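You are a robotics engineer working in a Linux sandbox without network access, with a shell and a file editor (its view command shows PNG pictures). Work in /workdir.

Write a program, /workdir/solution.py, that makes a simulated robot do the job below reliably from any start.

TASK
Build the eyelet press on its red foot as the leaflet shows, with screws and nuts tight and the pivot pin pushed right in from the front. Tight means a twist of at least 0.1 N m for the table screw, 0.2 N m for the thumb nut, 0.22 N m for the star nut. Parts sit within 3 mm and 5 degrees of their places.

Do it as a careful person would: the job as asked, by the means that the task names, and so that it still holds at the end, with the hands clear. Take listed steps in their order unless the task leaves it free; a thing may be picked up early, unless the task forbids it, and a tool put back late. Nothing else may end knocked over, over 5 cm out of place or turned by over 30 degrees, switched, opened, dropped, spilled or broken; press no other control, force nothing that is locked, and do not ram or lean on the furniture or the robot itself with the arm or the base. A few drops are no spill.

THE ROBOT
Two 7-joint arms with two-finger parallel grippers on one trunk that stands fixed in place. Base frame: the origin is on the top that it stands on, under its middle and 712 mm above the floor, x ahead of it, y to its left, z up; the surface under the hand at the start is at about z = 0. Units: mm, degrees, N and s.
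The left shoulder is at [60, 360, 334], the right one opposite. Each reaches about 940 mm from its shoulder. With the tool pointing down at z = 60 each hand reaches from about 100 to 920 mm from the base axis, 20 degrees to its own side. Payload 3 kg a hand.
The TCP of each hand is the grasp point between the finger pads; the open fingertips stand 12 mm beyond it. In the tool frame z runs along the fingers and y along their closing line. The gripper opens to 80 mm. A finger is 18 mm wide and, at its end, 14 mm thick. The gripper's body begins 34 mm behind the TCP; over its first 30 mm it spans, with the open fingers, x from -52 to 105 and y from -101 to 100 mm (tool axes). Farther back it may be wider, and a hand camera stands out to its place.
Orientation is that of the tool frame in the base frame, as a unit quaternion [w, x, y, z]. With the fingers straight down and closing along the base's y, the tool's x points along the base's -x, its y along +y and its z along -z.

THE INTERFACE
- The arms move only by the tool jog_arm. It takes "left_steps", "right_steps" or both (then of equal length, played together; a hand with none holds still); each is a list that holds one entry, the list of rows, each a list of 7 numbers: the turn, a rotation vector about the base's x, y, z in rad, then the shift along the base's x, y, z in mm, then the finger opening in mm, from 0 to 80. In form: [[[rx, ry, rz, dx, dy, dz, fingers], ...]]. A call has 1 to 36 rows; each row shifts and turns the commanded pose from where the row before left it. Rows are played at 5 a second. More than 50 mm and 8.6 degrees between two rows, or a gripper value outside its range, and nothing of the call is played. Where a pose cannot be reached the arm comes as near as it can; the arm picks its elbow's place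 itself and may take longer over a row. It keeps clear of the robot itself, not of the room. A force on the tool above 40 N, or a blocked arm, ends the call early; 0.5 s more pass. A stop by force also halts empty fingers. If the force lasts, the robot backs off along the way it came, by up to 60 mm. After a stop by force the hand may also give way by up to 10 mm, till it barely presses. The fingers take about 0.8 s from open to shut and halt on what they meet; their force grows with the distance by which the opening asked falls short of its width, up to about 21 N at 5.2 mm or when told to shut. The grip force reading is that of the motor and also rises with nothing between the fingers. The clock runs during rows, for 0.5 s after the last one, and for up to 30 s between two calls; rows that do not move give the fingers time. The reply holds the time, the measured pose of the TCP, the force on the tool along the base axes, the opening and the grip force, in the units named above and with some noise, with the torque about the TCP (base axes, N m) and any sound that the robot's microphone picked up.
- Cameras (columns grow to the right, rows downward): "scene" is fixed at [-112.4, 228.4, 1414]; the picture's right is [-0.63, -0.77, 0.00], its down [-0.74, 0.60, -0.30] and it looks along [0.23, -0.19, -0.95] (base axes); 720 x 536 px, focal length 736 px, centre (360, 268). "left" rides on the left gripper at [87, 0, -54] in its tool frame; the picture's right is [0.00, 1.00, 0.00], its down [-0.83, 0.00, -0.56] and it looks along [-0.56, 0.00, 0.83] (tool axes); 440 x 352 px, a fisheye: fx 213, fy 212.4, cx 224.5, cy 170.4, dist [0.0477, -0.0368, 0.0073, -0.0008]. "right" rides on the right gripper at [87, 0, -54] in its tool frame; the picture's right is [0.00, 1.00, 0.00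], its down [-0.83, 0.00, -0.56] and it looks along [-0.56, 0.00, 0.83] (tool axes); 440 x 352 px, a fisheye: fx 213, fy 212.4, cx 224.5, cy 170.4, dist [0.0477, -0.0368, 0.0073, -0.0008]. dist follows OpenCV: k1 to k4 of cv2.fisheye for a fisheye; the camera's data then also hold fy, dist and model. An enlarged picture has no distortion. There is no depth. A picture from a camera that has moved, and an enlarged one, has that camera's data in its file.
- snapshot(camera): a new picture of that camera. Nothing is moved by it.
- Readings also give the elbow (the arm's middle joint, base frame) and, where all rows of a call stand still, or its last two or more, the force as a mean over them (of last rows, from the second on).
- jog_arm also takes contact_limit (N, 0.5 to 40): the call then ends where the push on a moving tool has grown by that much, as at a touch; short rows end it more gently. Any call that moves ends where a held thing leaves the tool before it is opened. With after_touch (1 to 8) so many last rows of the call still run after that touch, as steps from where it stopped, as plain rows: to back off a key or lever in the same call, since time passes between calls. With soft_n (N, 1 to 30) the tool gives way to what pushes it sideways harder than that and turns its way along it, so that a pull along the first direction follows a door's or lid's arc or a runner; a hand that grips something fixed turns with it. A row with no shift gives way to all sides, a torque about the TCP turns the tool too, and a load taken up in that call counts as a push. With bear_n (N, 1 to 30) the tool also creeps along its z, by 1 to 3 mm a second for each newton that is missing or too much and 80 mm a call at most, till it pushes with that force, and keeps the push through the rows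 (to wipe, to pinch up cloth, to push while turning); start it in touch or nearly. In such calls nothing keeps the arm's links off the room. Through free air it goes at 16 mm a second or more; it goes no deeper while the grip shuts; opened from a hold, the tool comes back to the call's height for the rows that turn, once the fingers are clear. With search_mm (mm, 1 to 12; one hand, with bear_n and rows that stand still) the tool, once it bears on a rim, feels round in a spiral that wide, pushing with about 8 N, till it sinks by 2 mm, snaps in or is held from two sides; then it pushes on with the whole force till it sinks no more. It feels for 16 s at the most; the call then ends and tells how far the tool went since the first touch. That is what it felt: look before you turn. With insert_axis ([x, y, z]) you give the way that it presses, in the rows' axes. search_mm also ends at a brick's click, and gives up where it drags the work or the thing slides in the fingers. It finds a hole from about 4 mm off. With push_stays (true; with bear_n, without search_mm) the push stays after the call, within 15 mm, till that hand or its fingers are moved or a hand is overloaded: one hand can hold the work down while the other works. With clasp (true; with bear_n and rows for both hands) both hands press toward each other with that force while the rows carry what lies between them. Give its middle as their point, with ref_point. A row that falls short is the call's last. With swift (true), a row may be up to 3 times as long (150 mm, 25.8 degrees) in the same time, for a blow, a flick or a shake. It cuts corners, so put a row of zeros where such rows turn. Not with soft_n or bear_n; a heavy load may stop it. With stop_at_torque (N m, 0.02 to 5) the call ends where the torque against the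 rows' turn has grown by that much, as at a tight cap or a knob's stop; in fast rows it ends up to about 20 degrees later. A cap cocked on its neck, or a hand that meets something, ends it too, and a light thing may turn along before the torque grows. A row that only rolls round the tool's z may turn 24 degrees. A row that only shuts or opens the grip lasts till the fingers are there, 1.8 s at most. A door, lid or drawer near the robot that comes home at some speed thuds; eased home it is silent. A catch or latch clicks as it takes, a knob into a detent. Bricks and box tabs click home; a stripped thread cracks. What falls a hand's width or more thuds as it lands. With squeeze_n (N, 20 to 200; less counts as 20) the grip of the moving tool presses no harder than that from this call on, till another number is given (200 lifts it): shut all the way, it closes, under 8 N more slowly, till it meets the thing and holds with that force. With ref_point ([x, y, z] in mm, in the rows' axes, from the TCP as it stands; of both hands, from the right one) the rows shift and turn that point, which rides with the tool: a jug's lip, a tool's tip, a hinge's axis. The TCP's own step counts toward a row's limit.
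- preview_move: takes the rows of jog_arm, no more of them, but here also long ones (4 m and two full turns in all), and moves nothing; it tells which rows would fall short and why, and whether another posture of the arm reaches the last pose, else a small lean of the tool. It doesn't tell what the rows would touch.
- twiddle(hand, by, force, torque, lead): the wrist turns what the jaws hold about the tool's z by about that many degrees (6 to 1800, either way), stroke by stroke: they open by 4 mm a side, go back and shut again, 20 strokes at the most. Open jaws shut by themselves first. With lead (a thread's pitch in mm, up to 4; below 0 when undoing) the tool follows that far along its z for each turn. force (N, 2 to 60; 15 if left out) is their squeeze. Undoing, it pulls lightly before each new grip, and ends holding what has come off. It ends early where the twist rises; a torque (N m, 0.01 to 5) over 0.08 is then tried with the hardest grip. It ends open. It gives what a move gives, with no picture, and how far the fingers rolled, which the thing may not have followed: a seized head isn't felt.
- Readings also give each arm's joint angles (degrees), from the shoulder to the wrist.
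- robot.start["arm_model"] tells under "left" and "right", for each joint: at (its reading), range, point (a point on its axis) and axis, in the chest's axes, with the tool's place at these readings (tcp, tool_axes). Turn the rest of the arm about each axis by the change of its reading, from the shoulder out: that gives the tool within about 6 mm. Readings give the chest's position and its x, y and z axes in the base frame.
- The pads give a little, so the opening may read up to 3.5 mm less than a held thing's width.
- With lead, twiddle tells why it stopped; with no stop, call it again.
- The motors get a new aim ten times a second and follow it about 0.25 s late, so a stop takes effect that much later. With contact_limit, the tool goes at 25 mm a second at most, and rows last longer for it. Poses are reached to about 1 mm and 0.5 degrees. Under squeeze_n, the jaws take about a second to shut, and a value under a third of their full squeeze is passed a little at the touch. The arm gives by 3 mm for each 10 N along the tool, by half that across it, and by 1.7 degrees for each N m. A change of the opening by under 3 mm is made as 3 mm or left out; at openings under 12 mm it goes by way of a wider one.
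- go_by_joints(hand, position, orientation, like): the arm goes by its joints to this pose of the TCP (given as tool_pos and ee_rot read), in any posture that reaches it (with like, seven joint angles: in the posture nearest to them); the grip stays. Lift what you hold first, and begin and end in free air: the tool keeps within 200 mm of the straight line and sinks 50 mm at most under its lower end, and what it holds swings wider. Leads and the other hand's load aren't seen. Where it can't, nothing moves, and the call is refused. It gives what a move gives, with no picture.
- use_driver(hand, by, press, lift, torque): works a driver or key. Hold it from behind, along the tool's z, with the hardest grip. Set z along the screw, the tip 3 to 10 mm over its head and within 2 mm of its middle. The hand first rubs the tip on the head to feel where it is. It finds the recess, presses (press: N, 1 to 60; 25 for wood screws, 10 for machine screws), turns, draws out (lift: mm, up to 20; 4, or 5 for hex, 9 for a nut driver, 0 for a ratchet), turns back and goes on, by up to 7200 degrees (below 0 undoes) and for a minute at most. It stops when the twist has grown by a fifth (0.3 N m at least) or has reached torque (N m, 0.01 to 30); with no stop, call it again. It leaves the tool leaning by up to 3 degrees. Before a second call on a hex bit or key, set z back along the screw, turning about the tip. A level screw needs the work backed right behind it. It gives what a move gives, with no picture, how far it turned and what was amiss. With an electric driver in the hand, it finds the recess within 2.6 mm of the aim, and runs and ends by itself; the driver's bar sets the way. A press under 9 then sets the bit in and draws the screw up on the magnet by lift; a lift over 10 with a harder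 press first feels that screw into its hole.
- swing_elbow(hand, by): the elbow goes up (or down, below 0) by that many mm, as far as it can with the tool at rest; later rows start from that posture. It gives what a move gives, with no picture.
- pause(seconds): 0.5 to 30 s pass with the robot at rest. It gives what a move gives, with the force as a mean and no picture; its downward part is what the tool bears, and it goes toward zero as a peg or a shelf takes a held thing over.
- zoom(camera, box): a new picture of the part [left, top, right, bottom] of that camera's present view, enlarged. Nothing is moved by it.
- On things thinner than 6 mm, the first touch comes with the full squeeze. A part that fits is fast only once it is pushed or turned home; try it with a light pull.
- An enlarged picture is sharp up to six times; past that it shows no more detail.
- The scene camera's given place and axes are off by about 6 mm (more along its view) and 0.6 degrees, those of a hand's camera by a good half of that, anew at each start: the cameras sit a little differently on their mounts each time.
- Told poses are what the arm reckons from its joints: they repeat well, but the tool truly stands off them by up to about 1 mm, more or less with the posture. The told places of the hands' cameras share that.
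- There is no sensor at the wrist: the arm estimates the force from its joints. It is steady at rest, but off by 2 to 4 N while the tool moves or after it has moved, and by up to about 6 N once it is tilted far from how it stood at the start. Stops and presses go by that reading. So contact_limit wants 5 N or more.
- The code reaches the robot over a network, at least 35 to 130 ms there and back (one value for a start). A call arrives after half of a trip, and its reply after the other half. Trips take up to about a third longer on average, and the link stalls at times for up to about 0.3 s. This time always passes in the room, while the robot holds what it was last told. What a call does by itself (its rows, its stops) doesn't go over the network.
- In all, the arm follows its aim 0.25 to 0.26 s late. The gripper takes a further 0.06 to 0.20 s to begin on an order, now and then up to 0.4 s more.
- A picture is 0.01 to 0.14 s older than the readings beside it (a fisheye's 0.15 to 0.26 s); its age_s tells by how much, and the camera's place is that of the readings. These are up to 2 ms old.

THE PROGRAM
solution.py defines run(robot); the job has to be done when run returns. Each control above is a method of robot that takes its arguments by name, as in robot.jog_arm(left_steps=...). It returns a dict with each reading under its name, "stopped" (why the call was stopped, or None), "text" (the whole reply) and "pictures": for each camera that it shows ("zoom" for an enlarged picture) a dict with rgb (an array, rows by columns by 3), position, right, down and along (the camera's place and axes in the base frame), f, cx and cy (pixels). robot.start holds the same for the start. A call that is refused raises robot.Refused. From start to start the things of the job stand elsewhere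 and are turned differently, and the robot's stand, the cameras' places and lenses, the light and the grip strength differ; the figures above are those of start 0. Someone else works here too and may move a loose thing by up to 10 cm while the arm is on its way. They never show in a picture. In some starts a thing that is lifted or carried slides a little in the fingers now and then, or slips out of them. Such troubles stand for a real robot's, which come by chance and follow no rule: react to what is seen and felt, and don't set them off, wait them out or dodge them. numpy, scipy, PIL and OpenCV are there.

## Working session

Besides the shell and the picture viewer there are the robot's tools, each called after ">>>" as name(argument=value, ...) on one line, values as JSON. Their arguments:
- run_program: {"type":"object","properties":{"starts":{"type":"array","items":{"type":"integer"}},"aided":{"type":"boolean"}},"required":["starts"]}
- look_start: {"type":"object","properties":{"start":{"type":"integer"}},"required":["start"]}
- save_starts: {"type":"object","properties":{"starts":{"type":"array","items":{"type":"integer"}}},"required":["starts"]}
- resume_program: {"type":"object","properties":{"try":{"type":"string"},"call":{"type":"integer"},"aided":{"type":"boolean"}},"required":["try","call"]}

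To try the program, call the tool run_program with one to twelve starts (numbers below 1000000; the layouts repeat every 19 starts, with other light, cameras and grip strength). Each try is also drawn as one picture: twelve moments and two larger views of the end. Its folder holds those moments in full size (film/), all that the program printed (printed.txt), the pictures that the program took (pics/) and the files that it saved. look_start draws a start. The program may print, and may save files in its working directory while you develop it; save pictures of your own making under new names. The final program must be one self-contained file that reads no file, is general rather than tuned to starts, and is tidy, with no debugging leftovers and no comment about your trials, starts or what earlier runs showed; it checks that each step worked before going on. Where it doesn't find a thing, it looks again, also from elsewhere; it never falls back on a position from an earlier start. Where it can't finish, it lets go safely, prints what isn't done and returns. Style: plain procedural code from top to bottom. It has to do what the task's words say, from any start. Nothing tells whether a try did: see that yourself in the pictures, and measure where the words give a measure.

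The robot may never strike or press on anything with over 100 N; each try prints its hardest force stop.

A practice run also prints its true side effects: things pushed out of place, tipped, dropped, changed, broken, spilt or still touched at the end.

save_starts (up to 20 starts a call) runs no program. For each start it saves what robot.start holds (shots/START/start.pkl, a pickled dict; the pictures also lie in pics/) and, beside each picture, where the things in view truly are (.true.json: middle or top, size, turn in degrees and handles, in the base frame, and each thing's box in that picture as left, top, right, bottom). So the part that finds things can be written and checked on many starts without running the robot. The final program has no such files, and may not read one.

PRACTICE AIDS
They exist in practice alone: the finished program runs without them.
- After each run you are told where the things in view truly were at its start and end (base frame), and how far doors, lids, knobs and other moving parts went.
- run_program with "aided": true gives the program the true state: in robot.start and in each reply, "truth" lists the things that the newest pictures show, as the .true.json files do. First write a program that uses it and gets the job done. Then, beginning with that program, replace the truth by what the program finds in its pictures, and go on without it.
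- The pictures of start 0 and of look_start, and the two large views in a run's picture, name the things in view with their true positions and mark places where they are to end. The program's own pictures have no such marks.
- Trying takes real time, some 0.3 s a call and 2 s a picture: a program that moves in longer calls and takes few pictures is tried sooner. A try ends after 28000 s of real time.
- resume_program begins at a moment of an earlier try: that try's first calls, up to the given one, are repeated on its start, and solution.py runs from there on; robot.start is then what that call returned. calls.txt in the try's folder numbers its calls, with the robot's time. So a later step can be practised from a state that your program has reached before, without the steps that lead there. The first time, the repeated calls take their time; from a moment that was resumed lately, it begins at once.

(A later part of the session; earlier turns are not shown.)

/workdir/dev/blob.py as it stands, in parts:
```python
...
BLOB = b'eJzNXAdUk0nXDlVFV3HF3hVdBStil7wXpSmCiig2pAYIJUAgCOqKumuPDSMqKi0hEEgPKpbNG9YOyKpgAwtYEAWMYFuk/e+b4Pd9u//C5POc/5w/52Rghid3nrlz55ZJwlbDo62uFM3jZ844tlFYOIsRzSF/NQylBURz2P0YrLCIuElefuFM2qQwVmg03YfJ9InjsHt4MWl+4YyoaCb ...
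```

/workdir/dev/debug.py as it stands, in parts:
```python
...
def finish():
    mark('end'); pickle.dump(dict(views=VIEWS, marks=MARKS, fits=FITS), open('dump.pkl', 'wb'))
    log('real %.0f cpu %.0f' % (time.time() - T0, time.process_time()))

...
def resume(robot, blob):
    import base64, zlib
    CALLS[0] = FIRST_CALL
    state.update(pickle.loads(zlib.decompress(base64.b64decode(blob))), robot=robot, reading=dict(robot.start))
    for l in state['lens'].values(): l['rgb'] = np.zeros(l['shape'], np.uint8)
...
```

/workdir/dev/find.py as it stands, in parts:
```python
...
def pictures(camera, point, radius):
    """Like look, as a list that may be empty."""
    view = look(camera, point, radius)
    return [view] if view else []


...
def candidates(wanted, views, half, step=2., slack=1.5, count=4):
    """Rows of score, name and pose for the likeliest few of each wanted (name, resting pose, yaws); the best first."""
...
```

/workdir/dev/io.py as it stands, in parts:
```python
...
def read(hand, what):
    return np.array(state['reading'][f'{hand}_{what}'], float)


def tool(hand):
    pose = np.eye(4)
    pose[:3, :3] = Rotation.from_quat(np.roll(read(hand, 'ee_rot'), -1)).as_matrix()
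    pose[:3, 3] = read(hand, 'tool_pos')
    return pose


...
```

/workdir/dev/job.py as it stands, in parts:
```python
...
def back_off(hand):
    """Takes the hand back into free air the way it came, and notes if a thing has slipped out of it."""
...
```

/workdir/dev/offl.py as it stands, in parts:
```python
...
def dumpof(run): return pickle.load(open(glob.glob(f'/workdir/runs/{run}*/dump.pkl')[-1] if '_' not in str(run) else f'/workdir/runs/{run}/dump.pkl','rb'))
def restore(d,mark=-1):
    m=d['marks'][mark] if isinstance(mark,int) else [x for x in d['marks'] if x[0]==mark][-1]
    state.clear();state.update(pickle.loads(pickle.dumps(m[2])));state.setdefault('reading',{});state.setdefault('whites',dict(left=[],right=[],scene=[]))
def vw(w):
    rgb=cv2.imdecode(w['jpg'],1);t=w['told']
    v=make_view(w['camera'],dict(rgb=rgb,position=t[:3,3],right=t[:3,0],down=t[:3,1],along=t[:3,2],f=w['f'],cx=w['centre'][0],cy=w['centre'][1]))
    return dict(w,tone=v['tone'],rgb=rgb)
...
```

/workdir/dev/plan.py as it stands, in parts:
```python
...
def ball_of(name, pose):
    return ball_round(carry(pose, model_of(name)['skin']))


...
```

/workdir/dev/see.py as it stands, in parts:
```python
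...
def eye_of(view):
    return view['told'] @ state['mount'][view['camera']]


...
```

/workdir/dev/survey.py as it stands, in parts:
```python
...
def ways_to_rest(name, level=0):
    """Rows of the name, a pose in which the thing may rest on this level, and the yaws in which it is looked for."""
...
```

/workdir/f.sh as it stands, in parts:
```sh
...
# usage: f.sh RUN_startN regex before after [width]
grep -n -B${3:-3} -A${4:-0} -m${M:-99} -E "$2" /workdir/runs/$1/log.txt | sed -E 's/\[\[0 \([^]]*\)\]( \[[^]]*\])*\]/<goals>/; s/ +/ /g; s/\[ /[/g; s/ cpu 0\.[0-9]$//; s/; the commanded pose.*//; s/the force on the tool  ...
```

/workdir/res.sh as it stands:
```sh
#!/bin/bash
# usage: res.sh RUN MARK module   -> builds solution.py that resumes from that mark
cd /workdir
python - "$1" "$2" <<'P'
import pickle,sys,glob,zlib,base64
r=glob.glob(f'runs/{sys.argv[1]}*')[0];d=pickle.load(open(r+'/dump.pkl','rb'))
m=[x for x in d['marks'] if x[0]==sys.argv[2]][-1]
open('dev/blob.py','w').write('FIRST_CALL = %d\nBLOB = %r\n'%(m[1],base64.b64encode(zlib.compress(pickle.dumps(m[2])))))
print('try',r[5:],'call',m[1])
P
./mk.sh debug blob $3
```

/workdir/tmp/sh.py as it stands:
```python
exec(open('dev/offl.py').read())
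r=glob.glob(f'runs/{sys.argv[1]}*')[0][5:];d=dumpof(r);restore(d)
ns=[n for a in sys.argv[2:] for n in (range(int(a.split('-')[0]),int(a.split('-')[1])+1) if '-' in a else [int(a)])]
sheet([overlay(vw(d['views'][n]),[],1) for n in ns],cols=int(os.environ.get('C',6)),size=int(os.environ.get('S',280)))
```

View /workdir/tmp/a.png

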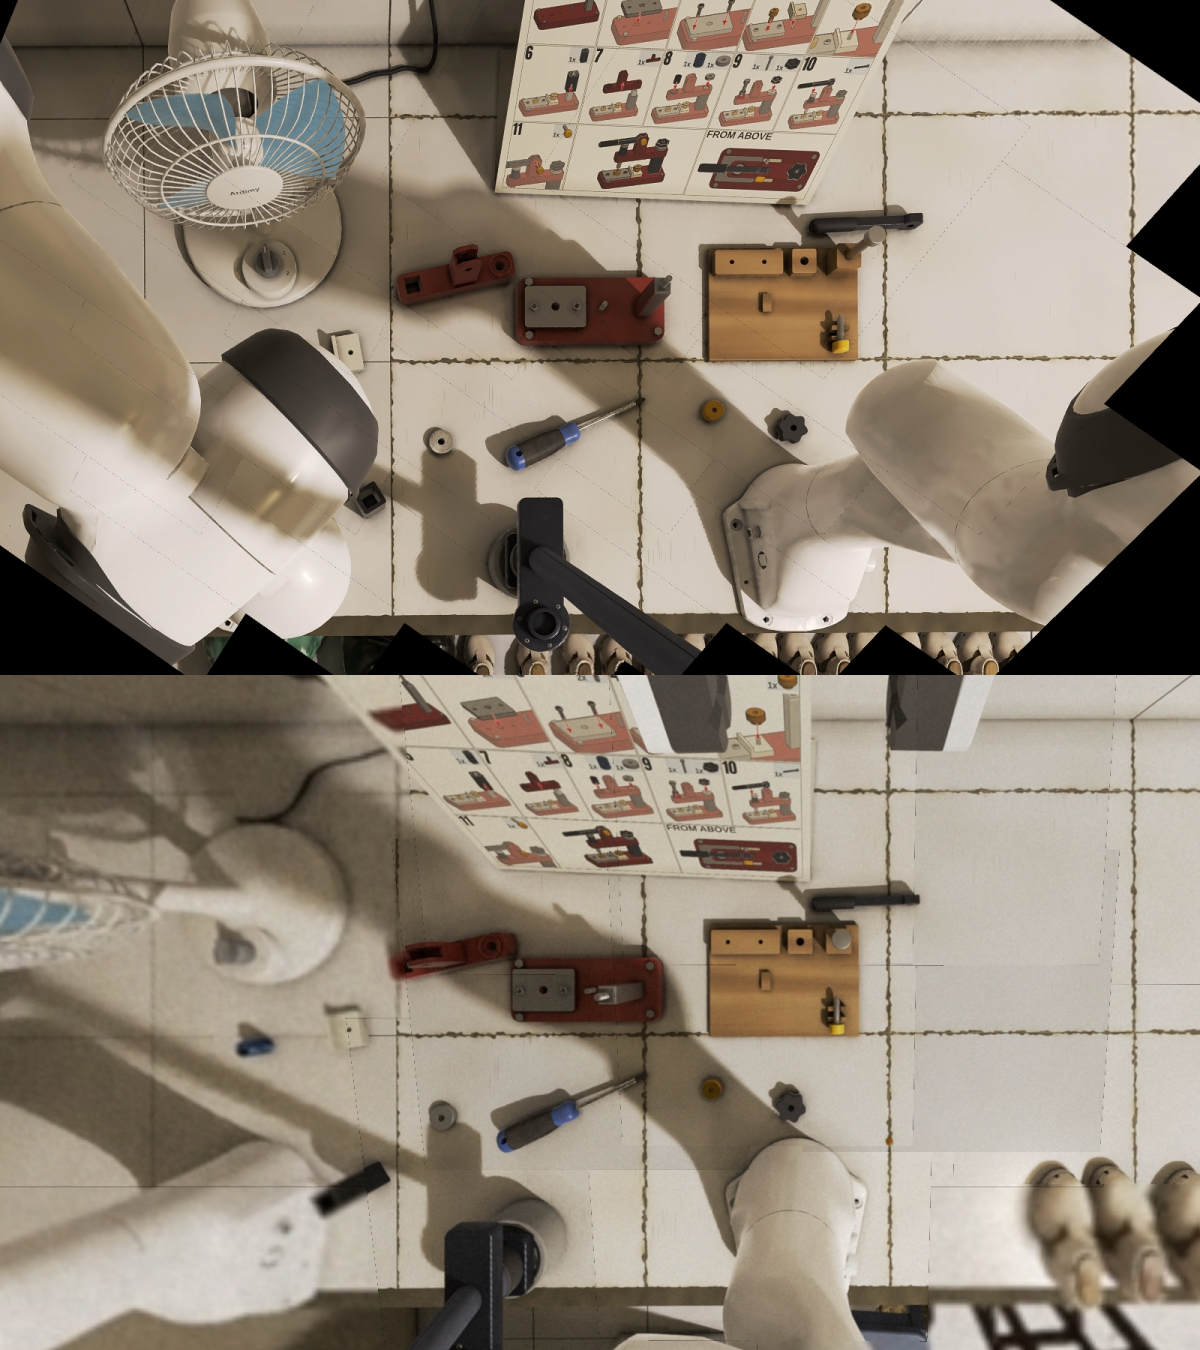

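```bash
cd /workdir && cat dev/find.py; cat > dev/e14.py <<'P'
def run(robot):
    resume(robot, BLOB)
    hand = 'right'
    try:
        back_off(hand)
        place = state['trail']['anvil'][0]; log('at', pp(tool(hand) @ FLIP))
        for k in range(8):
            v = pictures(hand, ball_of('anvil', place)[:3], 130); t = state['reading']['clock']; c = time.process_time()
            rows = candidates(ways_to_rest('anvil'), v, 120)
            print('%.1f' % t, 'cpu %.1f' % (time.process_time() - c), *['%.2f %s' % (s, pp(p)) for s, _, p in rows[:2]], ball_of('anvil', rows[0][2]))
            place = rows[0][2] if rows[0][0] > .3 else place
            ask('pause', seconds=3)
    except Exception: log(traceback.format_exc()); print(traceback.format_exc())
    finish()
P
sed -i "s/m=\[x for x in d\['marks'\] if x\[0\]==sys.argv\[2\]\]\[-1\]/import os;m=[x for x in d['marks'] if x[0]==sys.argv[2] and x[1]<=int(os.environ.get('BY',1e9))][-1]/" res.sh; BY=1151 ./res.sh 042_start107 trouble e14
```

```text
CORNERS = unit(np.array([[x, y, z] for x in (-1, 0, 1) for y in (-1, 0, 1) for z in (-1, 0, 1) if 0 < x * x + y * y + z * z < 3.]))


def robot_solids(camera):
    """The planes and bounding balls of the robot's parts, as things that hide."""
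    balls = np.concatenate([STAND, *[arm_balls(hand, read(hand, 'joint angles'))[1][0, :17 if hand == camera else None] for hand in HANDS]])
    planes = np.dstack([np.tile(CORNERS, (len(balls), 1, 1)), -balls[:, :3] @ CORNERS.T - balls[:, 3:]])
    for hand in HANDS:
        boxes = hand_boxes(float(read(hand, 'width')))
        for low, high in np.r_[boxes[:4 if hand == camera else None], boxes[:3] * [1, -1, 1]]:
            middle, half = (low + high) / 2, np.abs(high - low) / 2 + .7
            planes = np.r_[planes, [np.c_[CORNERS, -CORNERS @ middle - np.abs(CORNERS) @ half] @ inv(tool(hand))]]
            balls = np.r_[balls, [[*carry(tool(hand), middle), np.linalg.norm(half)]]]
    return planes, balls


def look(camera, point, radius):
    """An enlarged picture of a point's surroundings, or None if the camera doesn't have it in view."""
    lens = state['lens'][camera]
    local = carry(inv((tool(camera) if camera in HANDS else np.eye(4)) @ lens['place'] @ state['mount'][camera]), point)
    off = np.arctan2(np.hypot(*local[:2]), local[2])
    if off > 1.2:
        return None
    if lens.get('model') == 'fisheye':
        bent, distance = off * (1 + np.dot(lens['dist'], off ** np.arange(2, 9, 2))), np.linalg.norm(local)
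    else:
        bent, distance = np.tan(off), local[2]
    pixel = lens['f'] * bent * unit(local[:2]) + [lens['cx'], lens['cy']]
    size, half = np.array(lens['rgb'].shape[1::-1]), lens['f'] * min(.8, radius / distance)
    if (pixel < 8 - .5 * half).any() or (pixel > size - 8 + .5 * half).any():
        return None
    box = np.r_[np.maximum(pixel - half, 0), np.minimum(pixel + half, size)]
    try:
        view = make_view(camera, ask('zoom', camera=camera, box=box.tolist())['pictures']['zoom'])
    except state['robot'].Refused:
        return None
    return dict(view, aim=np.array(point, float), robot=robot_solids(camera))


def pictures(camera, point, radius):
    """Like look, as a list that may be empty."""
    view = look(camera, point, radius)
    return [view] if view else []


def regard(camera, name, pose, margin=15):
    """A close picture of a thing, in a list that is empty if the camera doesn't have it in view."""
    ball = ball_of(name, pose)
    return pictures(camera, ball[:3], max(35, ball[3]) + margin)


def all_things():
    return {**state['things'], **{name: tool(hand) @ hold for hand, (name, hold) in state['held'].items()}}


def screened(view, name, pose, things):
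    """The view, with the solids that may hide this thing in it."""
    planes, balls = ([part] for part in view['robot'])
    for other, place in things.items():
        if other != name:
            planes.append(model_of(other)['planes'] @ inv(place))
            balls.append(carry_balls(place[None], model_of(other)['balls'])[0])
    planes, balls, eye = np.concatenate(planes), np.concatenate(balls), eye_of(view)
    own = ball_of(name, pose)
    sight, offsets = own[:3] - eye[:3, 3], balls[:, :3] - eye[:3, 3]
    share = np.clip(offsets @ sight / (sight @ sight), 0, 1)
    near = np.linalg.norm(offsets - share[:, None] * sight, axis=1) < balls[:, 3] + share * own[3]
    near &= (balls[:, 2] < 700) | (np.linalg.norm(offsets, axis=1) > balls[:, 3] + 70)
    return dict(view, blockers=planes[near] @ eye)


def settle(name, pose, views, spread, reaches=None, slack=0., things=None, about=None):
    """Fits a thing's pose to the views; gives it with its score and how much of the thing was in sight.

    The spread is (sideways, height, tilt, yaw), or six numbers in the frame about; slack is that of each camera place.
    """
    views = [screened(view, name, pose, all_things() if things is None else things) for view in views]
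    middle = frame(ball_of(name, pose)[:3]) if about is None else about
    spread = np.array(spread)[[0, 0, 1, 2, 2, 3]] if about is None else spread
    stops = np.unique([np.round(view['told'][:3, 3]) for view in views], axis=0, return_inverse=True)[1].ravel()
    cameras = [inv(eye_of(view)) for view in views]

    def places(x):
        moved = middle @ nudge(x[:6]) @ inv(middle) @ pose
        return moved, [nudge([*x[6 + 3 * stop:9 + 3 * stop], 0, 0, 0]) @ moved for stop in stops]
    x = fit(model_of(name), views, lambda x: [camera @ place for camera, place in zip(cameras, places(x)[1])],
            np.r_[spread, np.full(3 * stops.max() + 3, slack + .01)], reaches)
    moved, seen = places(x)
    colour_share = 0 if about is not None else .3 if things is None else 1
    score, share = np.array([evidence(name, place, view, colour_share) for place, view in zip(seen, views)]).T
    weight = np.where(share > .2, share ** 2, 0)
    return moved, score @ weight / (weight.sum() + .05), weight.sum()


def best_views(pose, views, name):
    """From each camera place, the picture that has the thing nearest its middle."""
    middle, chosen = ball_of(name, pose)[:3], {}
    for view in sorted(views, key=lambda view: -np.linalg.norm(view['aim'] - middle)):
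        pixel = project(view, carry(inv(eye_of(view)), middle))
        if (pixel > 0).all() and (pixel < view['size']).all():
            chosen[tuple(np.round(view['told'][:3, 3]))] = view
    return list(chosen.values())


def overlap(name, pose, things):
    """Whether the thing would lie inside one of the others."""
    for other, place in things.items():
        for a, b, relative in ((name, other, inv(place) @ pose), (other, name, inv(pose) @ place)):
            planes = model_of(b)['planes']
            patch, skin = (-(planes[..., :3] @ carry(relative, points[::1 + len(points) // 300]).T + planes[..., 3:]).max(1).min(0)
                           for points in (model_of(a)['patch'], model_of(a)['skin']))
            if other not in (name, 'tray') and (np.mean(patch > -1) > .4 or {a, b} <= set(SEATS) and np.mean(skin > 2.5) > .04):
                return True
    return False


def candidates(wanted, views, half, step=2., slack=1.5, count=4):
    """Rows of score, name and pose for the likeliest few of each wanted (name, resting pose, yaws); the best first."""
    guesses = sorted([(*guess, view) for view in views for guess in suggest(view, half, wanted, step)], key=lambda g: -g[0])
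    names = list(dict.fromkeys(row[0] for row in wanted))
    known, rated = without(all_things(), *names), []
    for name in names:
        spread, checked, tried = (2 * step, 4, 2 if name in LYING else .01, 4), [], []
        for _, _, pose, view in [guess for guess in guesses if guess[1] == name][:10 * count]:
            if pose[0, 3] < BACK_WALL and not overlap(name, pose, known):
                pose, score, sight = settle(name, pose, [view], (step, .1, .01, 3), (5, 3), 0, known)
                checked.append((score * min(1, 2 * sight), pose))
        for _, pose in sorted(checked, key=lambda entry: -entry[0]):
            seen = best_views(pose, views, name)
            if seen and len(tried) < count and not any(alike(pose, other, 12, 20) for other in tried):
                tried.append(pose)
                pose, score, sight = settle(name, pose, seen, spread, (10, 6, 4, 2), slack, known)
                rated.append((score * (.9 + .1 * min(sight, 2)), name, pose))
    return sorted(rated, key=lambda entry: -entry[0])


def find(names, views, half, step=2., slack=1.5):
    """Searches the views for the named things, standing upright, and notes those that it finds. Gives the names of the others."""
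    missing = list(names)
    for score, name, pose in candidates([(name, *row) for name in names for row in UPRIGHT[name]], views, half, step, slack) if names else ():
        if name in missing and score > SURE.get(name, .4) and not overlap(name, pose, without(all_things(), *missing)):
            state['things'][name] = pose
            missing.remove(name)
    return missing
try 042_start107 call 1151
2353 /workdir/solution.py
```

>>> resume_program(try="042_start107", call=1151)

```text
start 107: the program ran to its end; ended at 1872 s after 17 calls; force stops 0; side effects: none; picture: runs/048_start107/film.png
truly, at the start (base frame, mm): press table middle [274.0, 81.0, 4.0], turned -4.0 degrees; eyelet anvil middle [302.0, -508.0, 17.0], turned 62.0 degrees; edge guide middle [281.0, 237.0, 9.0], turned -80.0 degrees; spacer tube middle [81.0, 209.0, 30.0], turned -149.0 degrees; press arm middle [379.0, 93.0, 39.0], turned 102.0 degrees; clamp collar middle [163.0, 113.0, 4.0], turned 30.0 degrees; return spring middle [260.0, 355.0, 13.0], turned 70.0 degrees; press ram middle [396.0, -417.0, 52.0], turned -90.0 degrees; press lever middle [449.0, -453.0, 11.0], turned -88.0 degrees; pivot pin middle [300.0, -414.0, 20.0], turned -90.0 degrees; table screw middle [396.0, -272.0, 19.0], turned -90.0 degrees; table screw middle [396.0, -315.0, 19.0], turned -90.0 degrees; thumb nut middle [201.0, -249.0, 8.0], turned 68.0 degrees; star nut middle [177.0, -354.0, 8.0], turned -103.0 degrees; desk fan vanes middle [414.0, 344.0, 265.0], turned to 0.0 degrees (shut 0.0, open 180.0); leaflet middle [582.0, -174.0, 133.0], turned -93.0 degrees
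truly, at the end (base frame, mm): press table middle [335.0, -36.0, 24.0], turned 90.0 degrees; eyelet anvil middle [171.0, -487.0, -9.0], turned 101.0 degrees; edge guide middle [281.0, 237.0, 9.0], turned -80.0 degrees; spacer tube middle [81.0, 209.0, 30.0], turned -149.0 degrees; press arm middle [379.0, 93.0, 39.0], turned 102.0 degrees; clamp collar middle [163.0, 113.0, 4.0], turned 30.0 degrees; return spring middle [260.0, 355.0, 13.0], turned 70.0 degrees; press ram middle [396.0, -417.0, 52.0], turned -90.0 degrees; press lever middle [449.0, -453.0, 11.0], turned -88.0 degrees; pivot pin middle [300.0, -414.0, 20.0], turned -90.0 degrees; table screw middle [334.0, -7.0, 21.0], turned -2.0 degrees; table screw middle [334.0, -63.0, 21.0], turned 107.0 degrees; thumb nut middle [201.0, -249.0, 8.0], turned 68.0 degrees; star nut middle [177.0, -354.0, 8.0], turned -103.0 degrees; parts holder middle [344.0, -345.0, 18.0], turned -90.0 degrees; left lasted sandal middle [11.0, -711.0, 35.0], turned 3.0 degrees
truly, parts that move: desk fan vanes turns from 0 (shut) to 180 (open) degrees: 0 at the start, 0 to 0 on the way, 0 at the end; desk fan speed dial turns from 0 (shut) to 120 (open) degrees: 0 at the start, 0 to 0 on the way, 0 at the end
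1840.5 cpu 0.3 0.29 (278.2 -439.1 0.2 | -0.0 -0.0 0.0) 0.18 (297.6 -425.5 10.0 | -171.0 90.0 0.0) [ 278.22 -439.11   17.18   17.69]
1844.5 cpu 0.2 0.26 (278.0 -439.1 -0.1 | -0.0 0.0 0.0) 0.20 (388.3 -408.1 0.0 | 0.0 0.0 -0.0) [ 277.96 -439.14   16.92   17.69]
1848.3 cpu 0.2 0.19 (298.8 -424.7 10.0 | -170.5 90.0 0.0) 0.11 (371.5 -415.0 30.8 | -160.0 28.0 -180.0) [ 282.22 -428.92   10.01   18.14]
1852.2 cpu 0.2 0.29 (277.9 -439.0 -0.1 | -0.0 -0.0 0.0) 0.19 (377.9 -407.3 31.1 | 100.3 28.0 180.0) [ 277.91 -438.98   16.92   17.69]
1856.1 cpu 0.2 0.13 (373.7 -428.3 31.0 | -130.1 28.0 -180.0) 0.11 (297.8 -406.7 0.1 | -0.0 -0.0 0.0) [ 380.62 -420.55   16.58   19.12]
1860.0 cpu 0.2 0.19 (297.3 -424.8 10.0 | -170.6 90.0 0.0) 0.17 (385.5 -408.5 -0.2 | -0.0 -0.0 -0.0) [ 280.73 -428.93   10.03   18.13]
1863.9 cpu 0.2 0.19 (297.0 -424.9 10.0 | -170.6 90.0 0.0) 0.18 (296.3 -404.4 0.2 | 0.0 -0.0 -0.0) [ 280.48 -429.07    9.99   18.13]
1867.8 cpu 0.2 0.24 (344.3 -438.4 -0.1 | 0.0 0.0 0.0) 0.19 (290.6 -414.6 31.0 | -109.9 28.0 180.0) [ 344.33 -438.38   16.94   17.69]
```

```bash
cd /workdir && C=4 S=420 python tmp/sh.py 048_start107 0 1 2 4 && cp tmp/a.png tmp/b.png && python - <<'P'
exec(open('dev/offl.py').read())
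d=dumpof('042_start107');restore(d)
v=vw(d['views'][321]);e=eye_of(v)
for px in ((116,18),):
    ray=e[:3,:3]@np.r_[(np.array(px)-v['centre'])/v['f'],1]
    for z in (0,10,20,30): print(z,e[:3,3]+ray*(z-e[2,3])/ray[2])
im=cv2.resize(v['rgb'][:120,60:300,::-1],(1680,840),interpolation=cv2.INTER_CUBIC)
cv2.imwrite('tmp/a.png',np.vstack([cv2.imread('tmp/b.png'),im[:500]]))
P
```

```text
0 [ 250.18 -496.94    0.  ]
10 [ 251.27 -495.39   10.  ]
20 [ 252.36 -493.85   20.  ]
30 [ 253.44 -492.31   30.  ]
```

View /workdir/tmp/a.png

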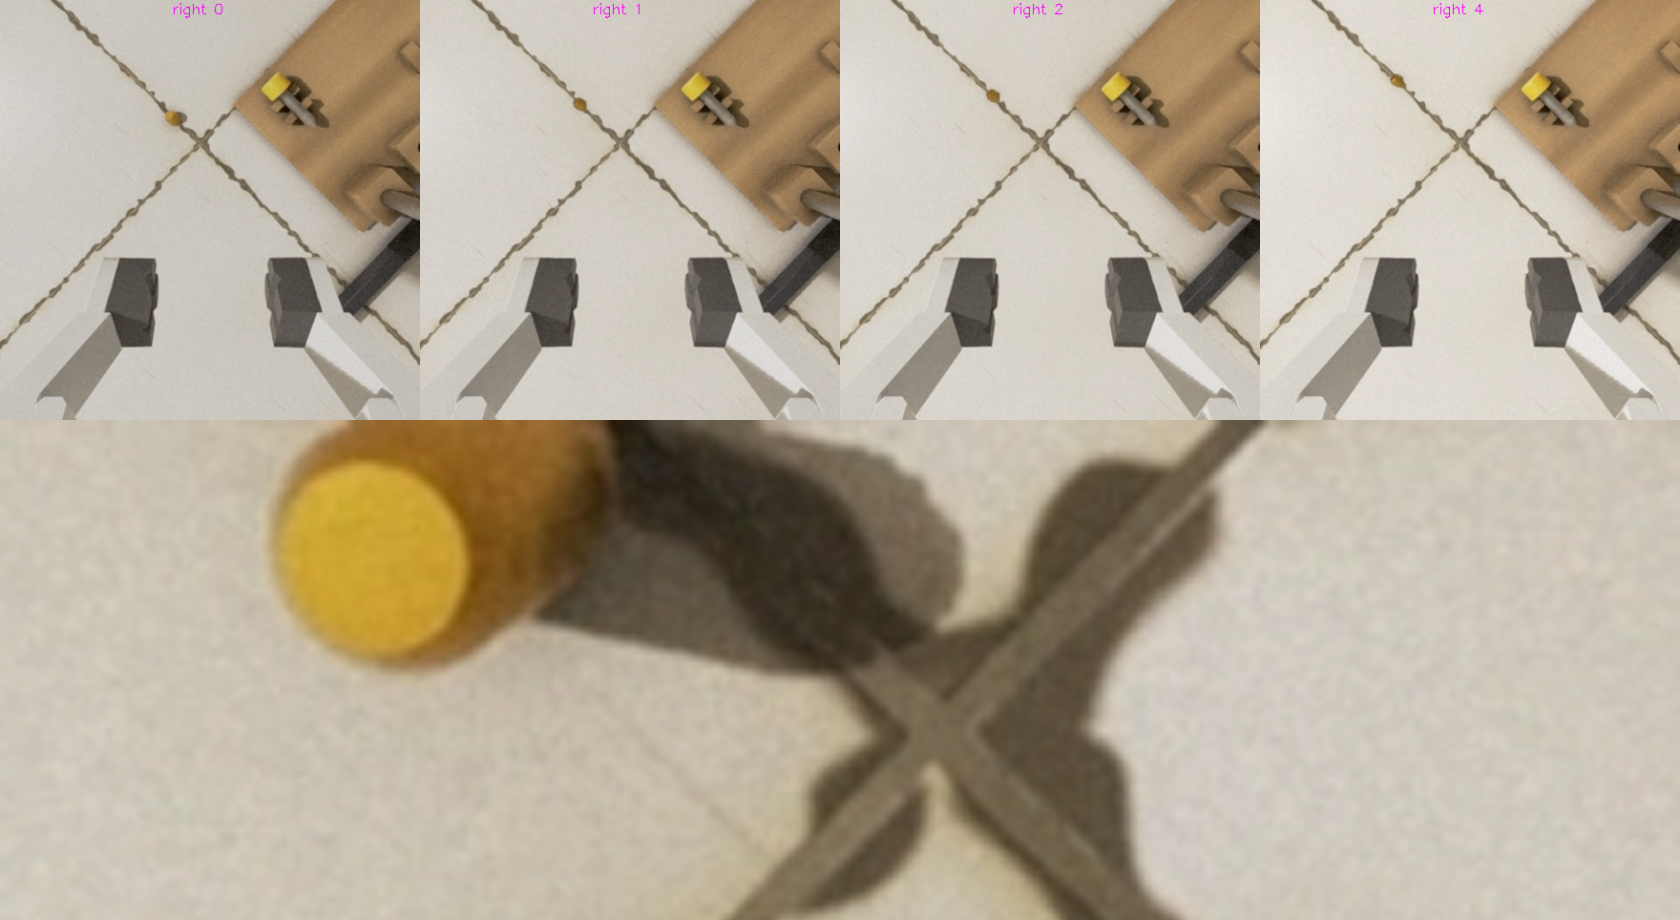

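```bash
cd /workdir && F='s/\[\[0 \([^]]*\)\]( \[[^]]*\])*\]/<goals>/; s/ +/ /g; s/<function [^>]*>//g; s/out of reach, approached as far as the arm can//'; sed -n '/MARK mount ram/,$p' runs/042_start103/log.txt | grep -E "take star|  >|fit star" | sed -E "$F" | cut -c1-250; echo; echo 99;  sed -n '/MARK mount ram/,/MARK held star/p' runs/042_start99/log.txt | grep -E "take star|  >|REFUSED" | sed -E "$F" | cut -c1-250; echo 100;  sed -n '/MARK mount ram/,$p' runs/042_start100/log.txt | grep -E "take star|  >|REFUSED|RAISED" | sed -E "$F" | cut -c1-250
```

```text
[2031 3676s] fit star [568] d [ 1.26 0.95 -0. ] [-0. -0. -0.77] score 0.54 sight 1.00
[2033 3684s] > jog_arm left hand : row 9 (row 9: the arm would meet the robot's body; short by 3.0 mm and 0.0 degrees)
[2034 3685s] > jog_arm left hand : row 1 (row 1: the arm would meet the robot's body; short by 3.0 mm and 0.0 degrees)
[2034 3685s] take star <left tilt -30 cost 34 47 wait -80 at (113.5 -252.5 21.4 | -123.3 -30.0 0.0) top [ 149. -217. 146.]> RAISED Blocked('the left hand fell short')
[2121 3751s] fit star [570, 587, 599, 613, 627] d [-0.43 -0.49 0. ] [ 0. 0. -0.05] score 0.62 sight 3.47
[2127 3782s] fit star [637] d [ 0.37 -1.1 0. ] [0. 0. 0.1] score 0.39 sight 1.00
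[2130 3798s] > jog_arm right hand : row 11 (row 11: the arm would meet the robot's body; short by 5.0 mm and 0.0 degrees)
[2131 3800s] take star <right tilt 50 cost 32 53 wait -45 at (118.2 -246.6 21.4 | 55.9 50.0 -0.0) top [ 83. -211. 326.]> RAISED Blocked('the right hand fell short')
[2222 3869s] fit star [639, 667, 699, 682] d [-0.63 -0.08 0. ] [ 0. -0. -0.08] score 0.64 sight 3.00
[2229 3909s] fit star [711] d [-0.07 0.92 0. ] [-0. -0. -0.47] score 0.41 sight 1.00
[2231 3916s] fit star [712] d [-0.64 0.55 0.01] [ 0. -0. 0.23] score 0.42 sight 1.00
[2238 3928s] take star <left tilt 50 cost 41 62 wait 30 at (118.5 -247.7 21.4 | 56.0 50.0 -0.0) top [ 173. -193. 163.]> RAISED Blocked('the fingers met something at the star')
[2332 4051s] fit star [775] d [ 1.43 -1.36 0. ] [ 0. 0. -0.05] score 0.39 sight 1.00
[2335 4067s] > jog_arm right hand : row 11 (row 11: the arm would meet the robot's body; short by 4.0 mm and 0.0 degrees)
[2336 4068s] > jog_arm right hand : row 1 (row 1: the arm would meet the robot's body; short by 5.0 mm and 0.0 degrees)
[2336 4068s] take star <right tilt 50 cost 49 73 wait -45 at (114.6 -245.1 21.4 | 84.2 50.0 -0.0) top [ 79. -210. 326.]> RAISED Blocked('the right hand fell short')
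[2424 4143s] fit star [777, 794, 806, 820, 834] d [-0.69 -0.11 0. ] [-0. -0. -0.02] score 0.65 sight 3.43
[2430 4182s] fit star [844] d [-0.44 0.72 -0. ] [-0. -0. -0.55] score 0.50 sight 1.00
[2432 4190s] > jog_arm left hand : row 9 (row 9: the arm would meet the robot's body; short by 3.0 mm and 0.0 degrees)
[2433 4191s] > jog_arm left hand : row 1 (row 1: the arm would meet the robot's body; short by 4.0 mm and 0.0 degrees)
[2433 4191s] take star <left tilt -30 cost 64 76 wait -80 at (115.4 -252.4 21.4 | -125.9 -30.0 0.0) top [ 151. -217. 146.]> RAISED Blocked('the left hand fell short')
[2523 4254s] fit star [846, 874, 906, 889] d [-0.58 -0.41 0. ] [-0. -0. 0.04] score 0.65 sight 3.00
[2529 4292s] fit star [918] d [-0.63 -0.24 0. ] [ 0. -0. 0.03] score 0.36 sight 1.00
[2532 4302s] fit star [919] d [0.01 0.86 0.01] [ 0. -0. -0.16] score 0.48 sight 1.00
[2539 4313s] take star <right tilt 50 cost 65 86 wait -45 at (118.5 -246.9 21.4 | 53.6 50.0 -0.0) top [ 154. -211. 166.]> RAISED Blocked('the fingers met something at the star')
[2657 4450s] fit star [996] d [ 1.1 -0.1 -0. ] [ 0. -0. -0.47] score 0.58 sight 1.00
[2659 4458s] > jog_arm left hand : row 9 (row 9: the arm would meet the robot's body; short by 5.0 mm and 0.0 degrees)
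[2660 4459s] > jog_arm left hand : row 1 (row 1: the arm would meet the robot's body; short by 5.0 mm and 0.0 degrees)
[2660 4459s] take star <left tilt -30 cost 73 89 wait -80 at (114.1 -251.1 21.4 | -95.8 -30.0 0.0) top [ 149. -216. 146.]> RAISED Blocked('the left hand fell short')
[2747 4522s] fit star [998, 1015, 1027, 1041, 1055] d [-0.59 -0.63 0. ] [ 0. -0. 0.01] score 0.66 sight 3.44

99
[1499 2734s] take star <left tilt 0 cost 7 10 wait 30 at (160.0 -178.8 18.0 | 99.1 -0.0 0.0) top [ 160. -101. 159.]> RAISED Blocked('the fingers missed the star')
[1599 2896s] take star <left tilt 0 cost 17 20 wait 30 at (160.1 -179.7 18.2 | -139.7 -0.0 -0.0) top [ 215. -125. 160.]> RAISED Blocked('the fingers missed the star')
[1702 3004s] REFUSED go_by_joints it found no way there; nothing moved
[1703 3006s] REFUSED go_by_joints it found no way there; nothing moved
[1704 3008s] REFUSED go_by_joints it found no way there; nothing moved
[1707 3012s] > jog_arm right hand : row 4 (row 4: the arm would meet the robot's body; short by 4.0 mm and 1.0 degrees) / hardest press of base, trunk or arm so far: 48 N
[1780 3266s] take star <left tilt 0 cost 27 30 wait 30 at (160.4 -178.9 18.1 | -80.1 0.0 0.0) top [ 215. -124. 160.]> RAISED Blocked('the fingers missed the star')
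[1864 3351s] REFUSED go_by_joints it found no way there; nothing moved
[1865 3353s] REFUSED go_by_joints it found no way there; nothing moved
[1866 3354s] REFUSED go_by_joints it found no way there; nothing moved
[1869 3358s] > jog_arm right hand : row 3 (row 3: the arm would meet the robot's body; short by 4.0 mm and 1.0 degrees) / hardest press of base, trunk or arm so far: 48 N
[1932 3521s] > jog_arm right hand : row 8 (row 8: joint 4 at its end (1 is at the shoulder); short by 5.0 mm and 0.0 degrees) / hardest press of base, trunk or arm so far: 48 N
[1933 3522s] > jog_arm right hand : row 2 (row 2: joint 4 at its end (1 is at the shoulder); short by 6.0 mm and 0.0 degrees) / hardest press of base, trunk or arm so far: 48 N
[1933 3522s] take star <right tilt 0 cost 28 30 wait -45 at (159.9 -178.4 18.1 | 100.4 -0.0 -0.0) top [ 420. -178. 147.]> RAISED Blocked('the right hand fell short')
[2037 3770s] take star <right tilt 30 cost 22 32 wait -45 at (159.8 -176.6 21.5 | 40.4 30.0 0.0) top [ 215. -122. 163.]> RAISED Blocked('the fingers missed the star')
[2131 3848s] REFUSED go_by_joints it found no way there; nothing moved
[2132 3849s] REFUSED go_by_joints it found no way there; nothing moved
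[2133 3852s] REFUSED go_by_joints it found no way there; nothing moved
[2143 3867s] REFUSED go_by_joints it found no way there; nothing moved
[2144 3868s] REFUSED go_by_joints it found no way there; nothing moved
[2145 3870s] REFUSED go_by_joints it found no way there; nothing moved
[2172 3953s] take star <left tilt 0 cost 37 40 wait 30 at (159.5 -179.4 18.2 | -109.4 0.0 -0.0) top [ 237. -179. 160.]> -> None cpu 0.3
100
[1526 2811s] take star <left tilt 30 cost 11 21 wait 30 at (225.4 -362.4 21.4 | 37.0 30.0 0.0) top [ 303. -362. 163.]> RAISED Blocked('the fingers missed the star')
[1599 2896s] REFUSED go_by_joints it found no way there; nothing moved
[1600 2898s] REFUSED go_by_joints it found no way there; nothing moved
[1600 2898s] REFUSED go_by_joints it found no way there; nothing moved
[1603 2904s] REFUSED go_by_joints it found no way there; nothing moved
[1606 2909s] > jog_arm right hand : row 3 (row 3: the arm would meet the robot's body; short by 5.0 mm and 1.0 degrees)
[1612 2921s] REFUSED go_by_joints it found no way there; nothing moved
[1613 2923s] REFUSED go_by_joints it found no way there; nothing moved
[1614 2925s] REFUSED go_by_joints it found no way there; nothing moved
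[1617 2930s] > jog_arm right hand : row 3 (row 3: the arm would meet the robot's body; short by 3.0 mm and 1.0 degrees)
[1617 2930s] refresh RAISED Blocked('the right arm was stopped on its way')
[1704 3014s] REFUSED go_by_joints it found no way there; nothing moved
[1705 3015s] REFUSED go_by_joints it found no way there; nothing moved
[1705 3015s] REFUSED go_by_joints it found no way there; nothing moved
[1707 3020s] REFUSED go_by_joints it found no way there; nothing moved
[1709 3024s] > jog_arm right hand : row 5 (row 5: the arm would meet the robot's body; short by 5.0 mm and 1.0 degrees)
[1716 3036s] REFUSED go_by_joints it found no way there; nothing moved
[1717 3038s] REFUSED go_by_joints it found no way there; nothing moved
[1717 3038s] REFUSED go_by_joints it found no way there; nothing moved
[1719 3043s] REFUSED go_by_joints it found no way there; nothing moved
[1721 3047s] > jog_arm right hand : row 3 (row 3: the arm would meet the robot's body; short by 5.0 mm and 1.0 degrees)
[1721 3047s] refresh RAISED Blocked('the right arm was stopped on its way')
[1810 3270s] REFUSED go_by_joints it found no way there; nothing moved
[1811 3272s] REFUSED go_by_joints it found no way there; nothing moved
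[1812 3274s] REFUSED go_by_joints it found no way there; nothing moved
[1814 3279s] > jog_arm right hand : row 8 (row 8: the arm would meet the robot's body; short by 5.0 mm and 1.0 degrees)
[1817 3282s] REFUSED go_by_joints it found no way there; nothing moved
[1817 3282s] REFUSED go_by_joints it found no way there; nothing moved
[1817 3282s] REFUSED go_by_joints it found no way there; nothing moved
[1820 3286s] REFUSED go_by_joints it found no way there; nothing moved
[1823 3290s] REFUSED go_by_joints it found no way there; nothing moved
[1823 3290s] REFUSED go_by_joints it found no way there; nothing moved
[1826 3294s] REFUSED go_by_joints it found no way there; nothing moved
[1829 3298s] > jog_arm right hand : row 1 (row 1: the arm would meet the robot's body; short by 3.0 mm and 3.0 degrees)
[1829 3298s] refresh RAISED Blocked('the right arm was stopped on its way')
[1914 3370s] REFUSED go_by_joints it found no way there; nothing moved
[1915 3372s] REFUSED go_by_joints it found no way there; nothing moved
[1916 3374s] REFUSED go_by_joints it found no way there; nothing moved
[1918 3378s] > jog_arm right hand : row 7 (row 7: the arm would meet the robot's body; short by 5.0 mm and 1.0 degrees)
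[1920 3379s] REFUSED go_by_joints it found no way there; nothing moved
[1921 3382s] REFUSED go_by_joints it found no way there; nothing moved
[1922 3384s] REFUSED go_by_joints it found no way there; nothing moved
[1925 3387s] REFUSED go_by_joints it found no way there; nothing moved
[1925 3387s] REFUSED go_by_joints it found no way there; nothing moved
[1925 3387s] REFUSED go_by_joints it found no way there; nothing moved
[1927 3390s] REFUSED go_by_joints it found no way there; nothing moved
[1929 3393s] REFUSED go_by_joints it found no way there; nothing moved
[1929 3393s] REFUSED go_by_joints it found no way there; nothing moved
[1931 3396s] REFUSED go_by_joints it found no way there; nothing moved
[1933 3398s] > jog_arm right hand : row 2 (row 2: the arm would meet the robot's body; short by 4.0 mm and 2.0 degrees)
[1933 3398s] refresh RAISED Blocked('the right arm was stopped on its way')
[2020 3478s] REFUSED go_by_joints it found no way there; nothing moved
[2021 3480s] REFUSED go_by_joints it found no way there; nothing moved
[2021 3480s] REFUSED go_by_joints it found no way there; nothing moved
[2024 3484s] REFUSED go_by_joints it found no way there; nothing moved
[2027 3489s] > jog_arm right hand : row 3 (row 3: the arm would meet the robot's body; short by 4.0 mm and 2.0 degrees)
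[2034 3501s] REFUSED go_by_joints it found no way there; nothing moved
[2035 3502s] REFUSED go_by_joints it found no way there; nothing moved
[2035 3502s] REFUSED go_by_joints it found no way there; nothing moved
[2038 3509s] REFUSED go_by_joints it found no way there; nothing moved
[2041 3514s] > jog_arm right hand : row 3 (row 3: the arm would meet the robot's body; short by 5.0 mm and 1.0 degrees)
[2041 3514s] refresh RAISED Blocked('the right arm was stopped on its way')
```

```bash
cd /workdir && F='s/\[\[0 \([^]]*\)\]( \[[^]]*\])*\]/<goals>/; s/ +/ /g; s/<function [^>]*>//g; s/out of reach, approached as far as the arm can//'; cat dev/kin.py | head -80; grep -h -A3 "would meet the robot\|near the robot" runs/03[4-9]*/log.txt runs/04[0-2]*/log.txt | grep -E "RAISED" | sed -E "$F" | cut -c1-200 | sed -E 's/^\[[0-9]+ [0-9]+s\] //' | sort | uniq -c | sort -rn | head -40
```

```text
SHOULDER = {'left': np.array([60., 360., 334.]), 'right': np.array([60., -360., 334.])}
MIRROR = {'left': np.array([-1., 1, -1, 1, -1, 1, -1]), 'right': np.ones(7)}
JOINT_RANGE = np.array([[-164., 164], [-99, 99], [-164, 164], [6, 174], [-164, 164], [-33, 179], [-209, 119]])
UPPER, FORE, CRANK, WRIST, HAND = 316., 384., 82.5, 88., 207.


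def dot(a, b):
    return (a * b).sum(-1)


def unit(v):
    return v / (np.linalg.norm(v, axis=-1, keepdims=True) + 1e-12)


def spin(v, axis, angle):
    """Turns vectors that stand square to the axis about it (rad)."""
    return v * np.cos(angle)[..., None] + np.cross(axis, v) * np.sin(angle)[..., None]


def angle_about(axis, a, b):
    return np.arctan2(dot(axis, np.cross(a, b)), dot(a, b))


def forward(hand, joints):
    """Tool poses (n, 4, 4) and the arm's skeleton for rows of joint angles."""
    q = np.radians(np.atleast_2d(joints) * MIRROR[hand]).T
    up = np.tile([0., 0, 1], (q.shape[1], 1))
    axis2 = spin(np.tile([0., 1, 0], (q.shape[1], 1)), up, q[0])
    upper = spin(up, axis2, q[1])
    axis4 = spin(axis2, upper, q[2])
    fore = spin(upper, axis4, q[3])
    axis6 = spin(axis4, fore, q[4])
    z = spin(fore, axis6, q[5])
    back = np.cross(axis6, z)
    x = spin(back, z, q[6])
    top = SHOULDER[hand] + UPPER * upper
    elbow = top + CRANK * np.cross(axis4, upper)
    root = elbow - CRANK * np.cross(axis4, fore)
    wrist = root + FORE * fore
    knuckle = wrist - WRIST * back
    poses = np.tile(np.eye(4), (len(z), 1, 1))
    poses[:, :3] = np.stack([x, np.cross(z, x), z, knuckle + HAND * z], -1)
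    return poses, dict(top=top, elbow=elbow, root=root, wrist=wrist, knuckle=knuckle,
                       axis2=axis2, axis4=axis4, axis6=axis6, upper=upper, fore=fore)


def inverse(hand, pose, last=np.arange(-207., 119, 4)):
    """All elbow-up postures that reach the pose, one or two for each angle of the last joint."""
    z = np.tile(pose[:3, 2], (len(last), 1))
    back = spin(np.tile(pose[:3, 0], (len(last), 1)), z, -np.radians(last) * MIRROR[hand][6])
    axis6 = np.cross(z, back)
    reach = pose[:3, 3] - HAND * z + WRIST * back - SHOULDER[hand]
    d = np.linalg.norm(reach, axis=1)
    n = reach / d[:, None]
    a, b = np.hypot(UPPER, CRANK), np.hypot(FORE, CRANK)
    found = []
    with np.errstate(invalid='ignore', divide='ignore'):
        alpha = np.arccos((a * a + d * d - b * b) / (2 * a * d)) + np.arctan2(CRANK, UPPER)
        beta = np.arccos((b * b + d * d - a * a) / (2 * b * d)) + np.arctan2(CRANK, FORE)
        across = axis6 - n * dot(n, axis6)[:, None]
        swivel = np.arccos(dot(n, axis6) / np.tan(beta) / np.linalg.norm(across, axis=1))
        for side in (1, -1):
            out = spin(unit(across), n, side * swivel)
            upper = n * np.cos(alpha)[:, None] + out * np.sin(alpha)[:, None]
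            fore = n * np.cos(beta)[:, None] - out * np.sin(beta)[:, None]
            axis4 = np.cross(out, n)
            for flip in (1, -1):
                q1 = np.arctan2(flip * upper[:, 1], flip * upper[:, 0])
                axis2 = np.stack([-np.sin(q1), np.cos(q1), 0 * q1], -1)
                q6 = (angle_about(axis6, fore, z) + 1.) % (2 * np.pi) - 1.
                q = np.stack([q1, flip * np.arccos(upper[:, 2]), angle_about(upper, axis2, axis4), alpha + beta,
                              angle_about(fore, axis4, axis6), q6, q1], -1)
                q = np.degrees(q) * MIRROR[hand]
                q[:, 6] = last
                found.append(q[(joint_room(q) > 0) & (out[:, 2] > 0)])
    return np.concatenate(found)


def joint_room(q):
    return np.minimum(q - JOINT_RANGE[:, 0], JOINT_RANGE[:, 1] - q).min(-1)
      6 refresh RAISED Blocked('the right arm was stopped on its way')
      2 set_down left <9> RAISED Blocked('the left hand fell short')
      2 bring left <9> RAISED Blocked('the left hand fell short')
      1 take table <left tilt 0 cost 31 35 wait -45 at (33.0 170.2 13.5 | 74.7 -0.0 -0.0) top [293. 170. 142.]> RAISED Blocked("the left hand was stopped: stopped in row 9 (left hand): the arm was 
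      1 take star <right tilt 50 cost 49 73 wait -45 at (114.6 -245.1 21.4 | 84.2 50.0 -0.0) top [ 79. -210. 326.]> RAISED Blocked('the right hand fell short')
      1 take star <right tilt 50 cost 32 53 wait -45 at (118.2 -246.6 21.4 | 55.9 50.0 -0.0) top [ 83. -211. 326.]> RAISED Blocked('the right hand fell short')
      1 take star <left tilt 0 cost 36 36 wait 0 at (213.5 -379.4 18.0 | -176.7 0.0 -0.0) top [ 268. -324. 159.]> RAISED Trouble('the left hand fell short')
      1 take star <left tilt 0 cost 22 22 wait -80 at (106.6 -209.9 18.0 | -110.7 0.0 -0.0) top [ 52. -155. 159.]> RAISED Trouble('the left hand fell short')
      1 take star <left tilt -30 cost 73 89 wait -80 at (114.1 -251.1 21.4 | -95.8 -30.0 0.0) top [ 149. -216. 146.]> RAISED Blocked('the left hand fell short')
      1 take star <left tilt -30 cost 64 76 wait -80 at (115.4 -252.4 21.4 | -125.9 -30.0 0.0) top [ 151. -217. 146.]> RAISED Blocked('the left hand fell short')
      1 take star <left tilt -30 cost 34 47 wait -80 at (113.5 -252.5 21.4 | -123.3 -30.0 0.0) top [ 149. -217. 146.]> RAISED Blocked('the left hand fell short')
      1 take guide <left tilt -15 cost 44 52 wait -45 at (223.5 392.9 15.7 | -141.1 -15.0 0.0) top [407. 209. 145.]> RAISED Blocked('the left hand fell short')
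      1 take collar <left tilt 50 cost 56 84 wait -45 at (85.4 472.4 16.6 | 75.0 50.0 -0.0) top [121. 508. 222.]> RAISED Blocked('the left hand fell short')
      1 take anvil <left tilt -15 cost 22 28 wait 30 at (139.2 -246.0 35.7 | -119.8 -15.0 0.0) top [ 175. -211. 181.]> RAISED Blocked('the left hand fell short')
```

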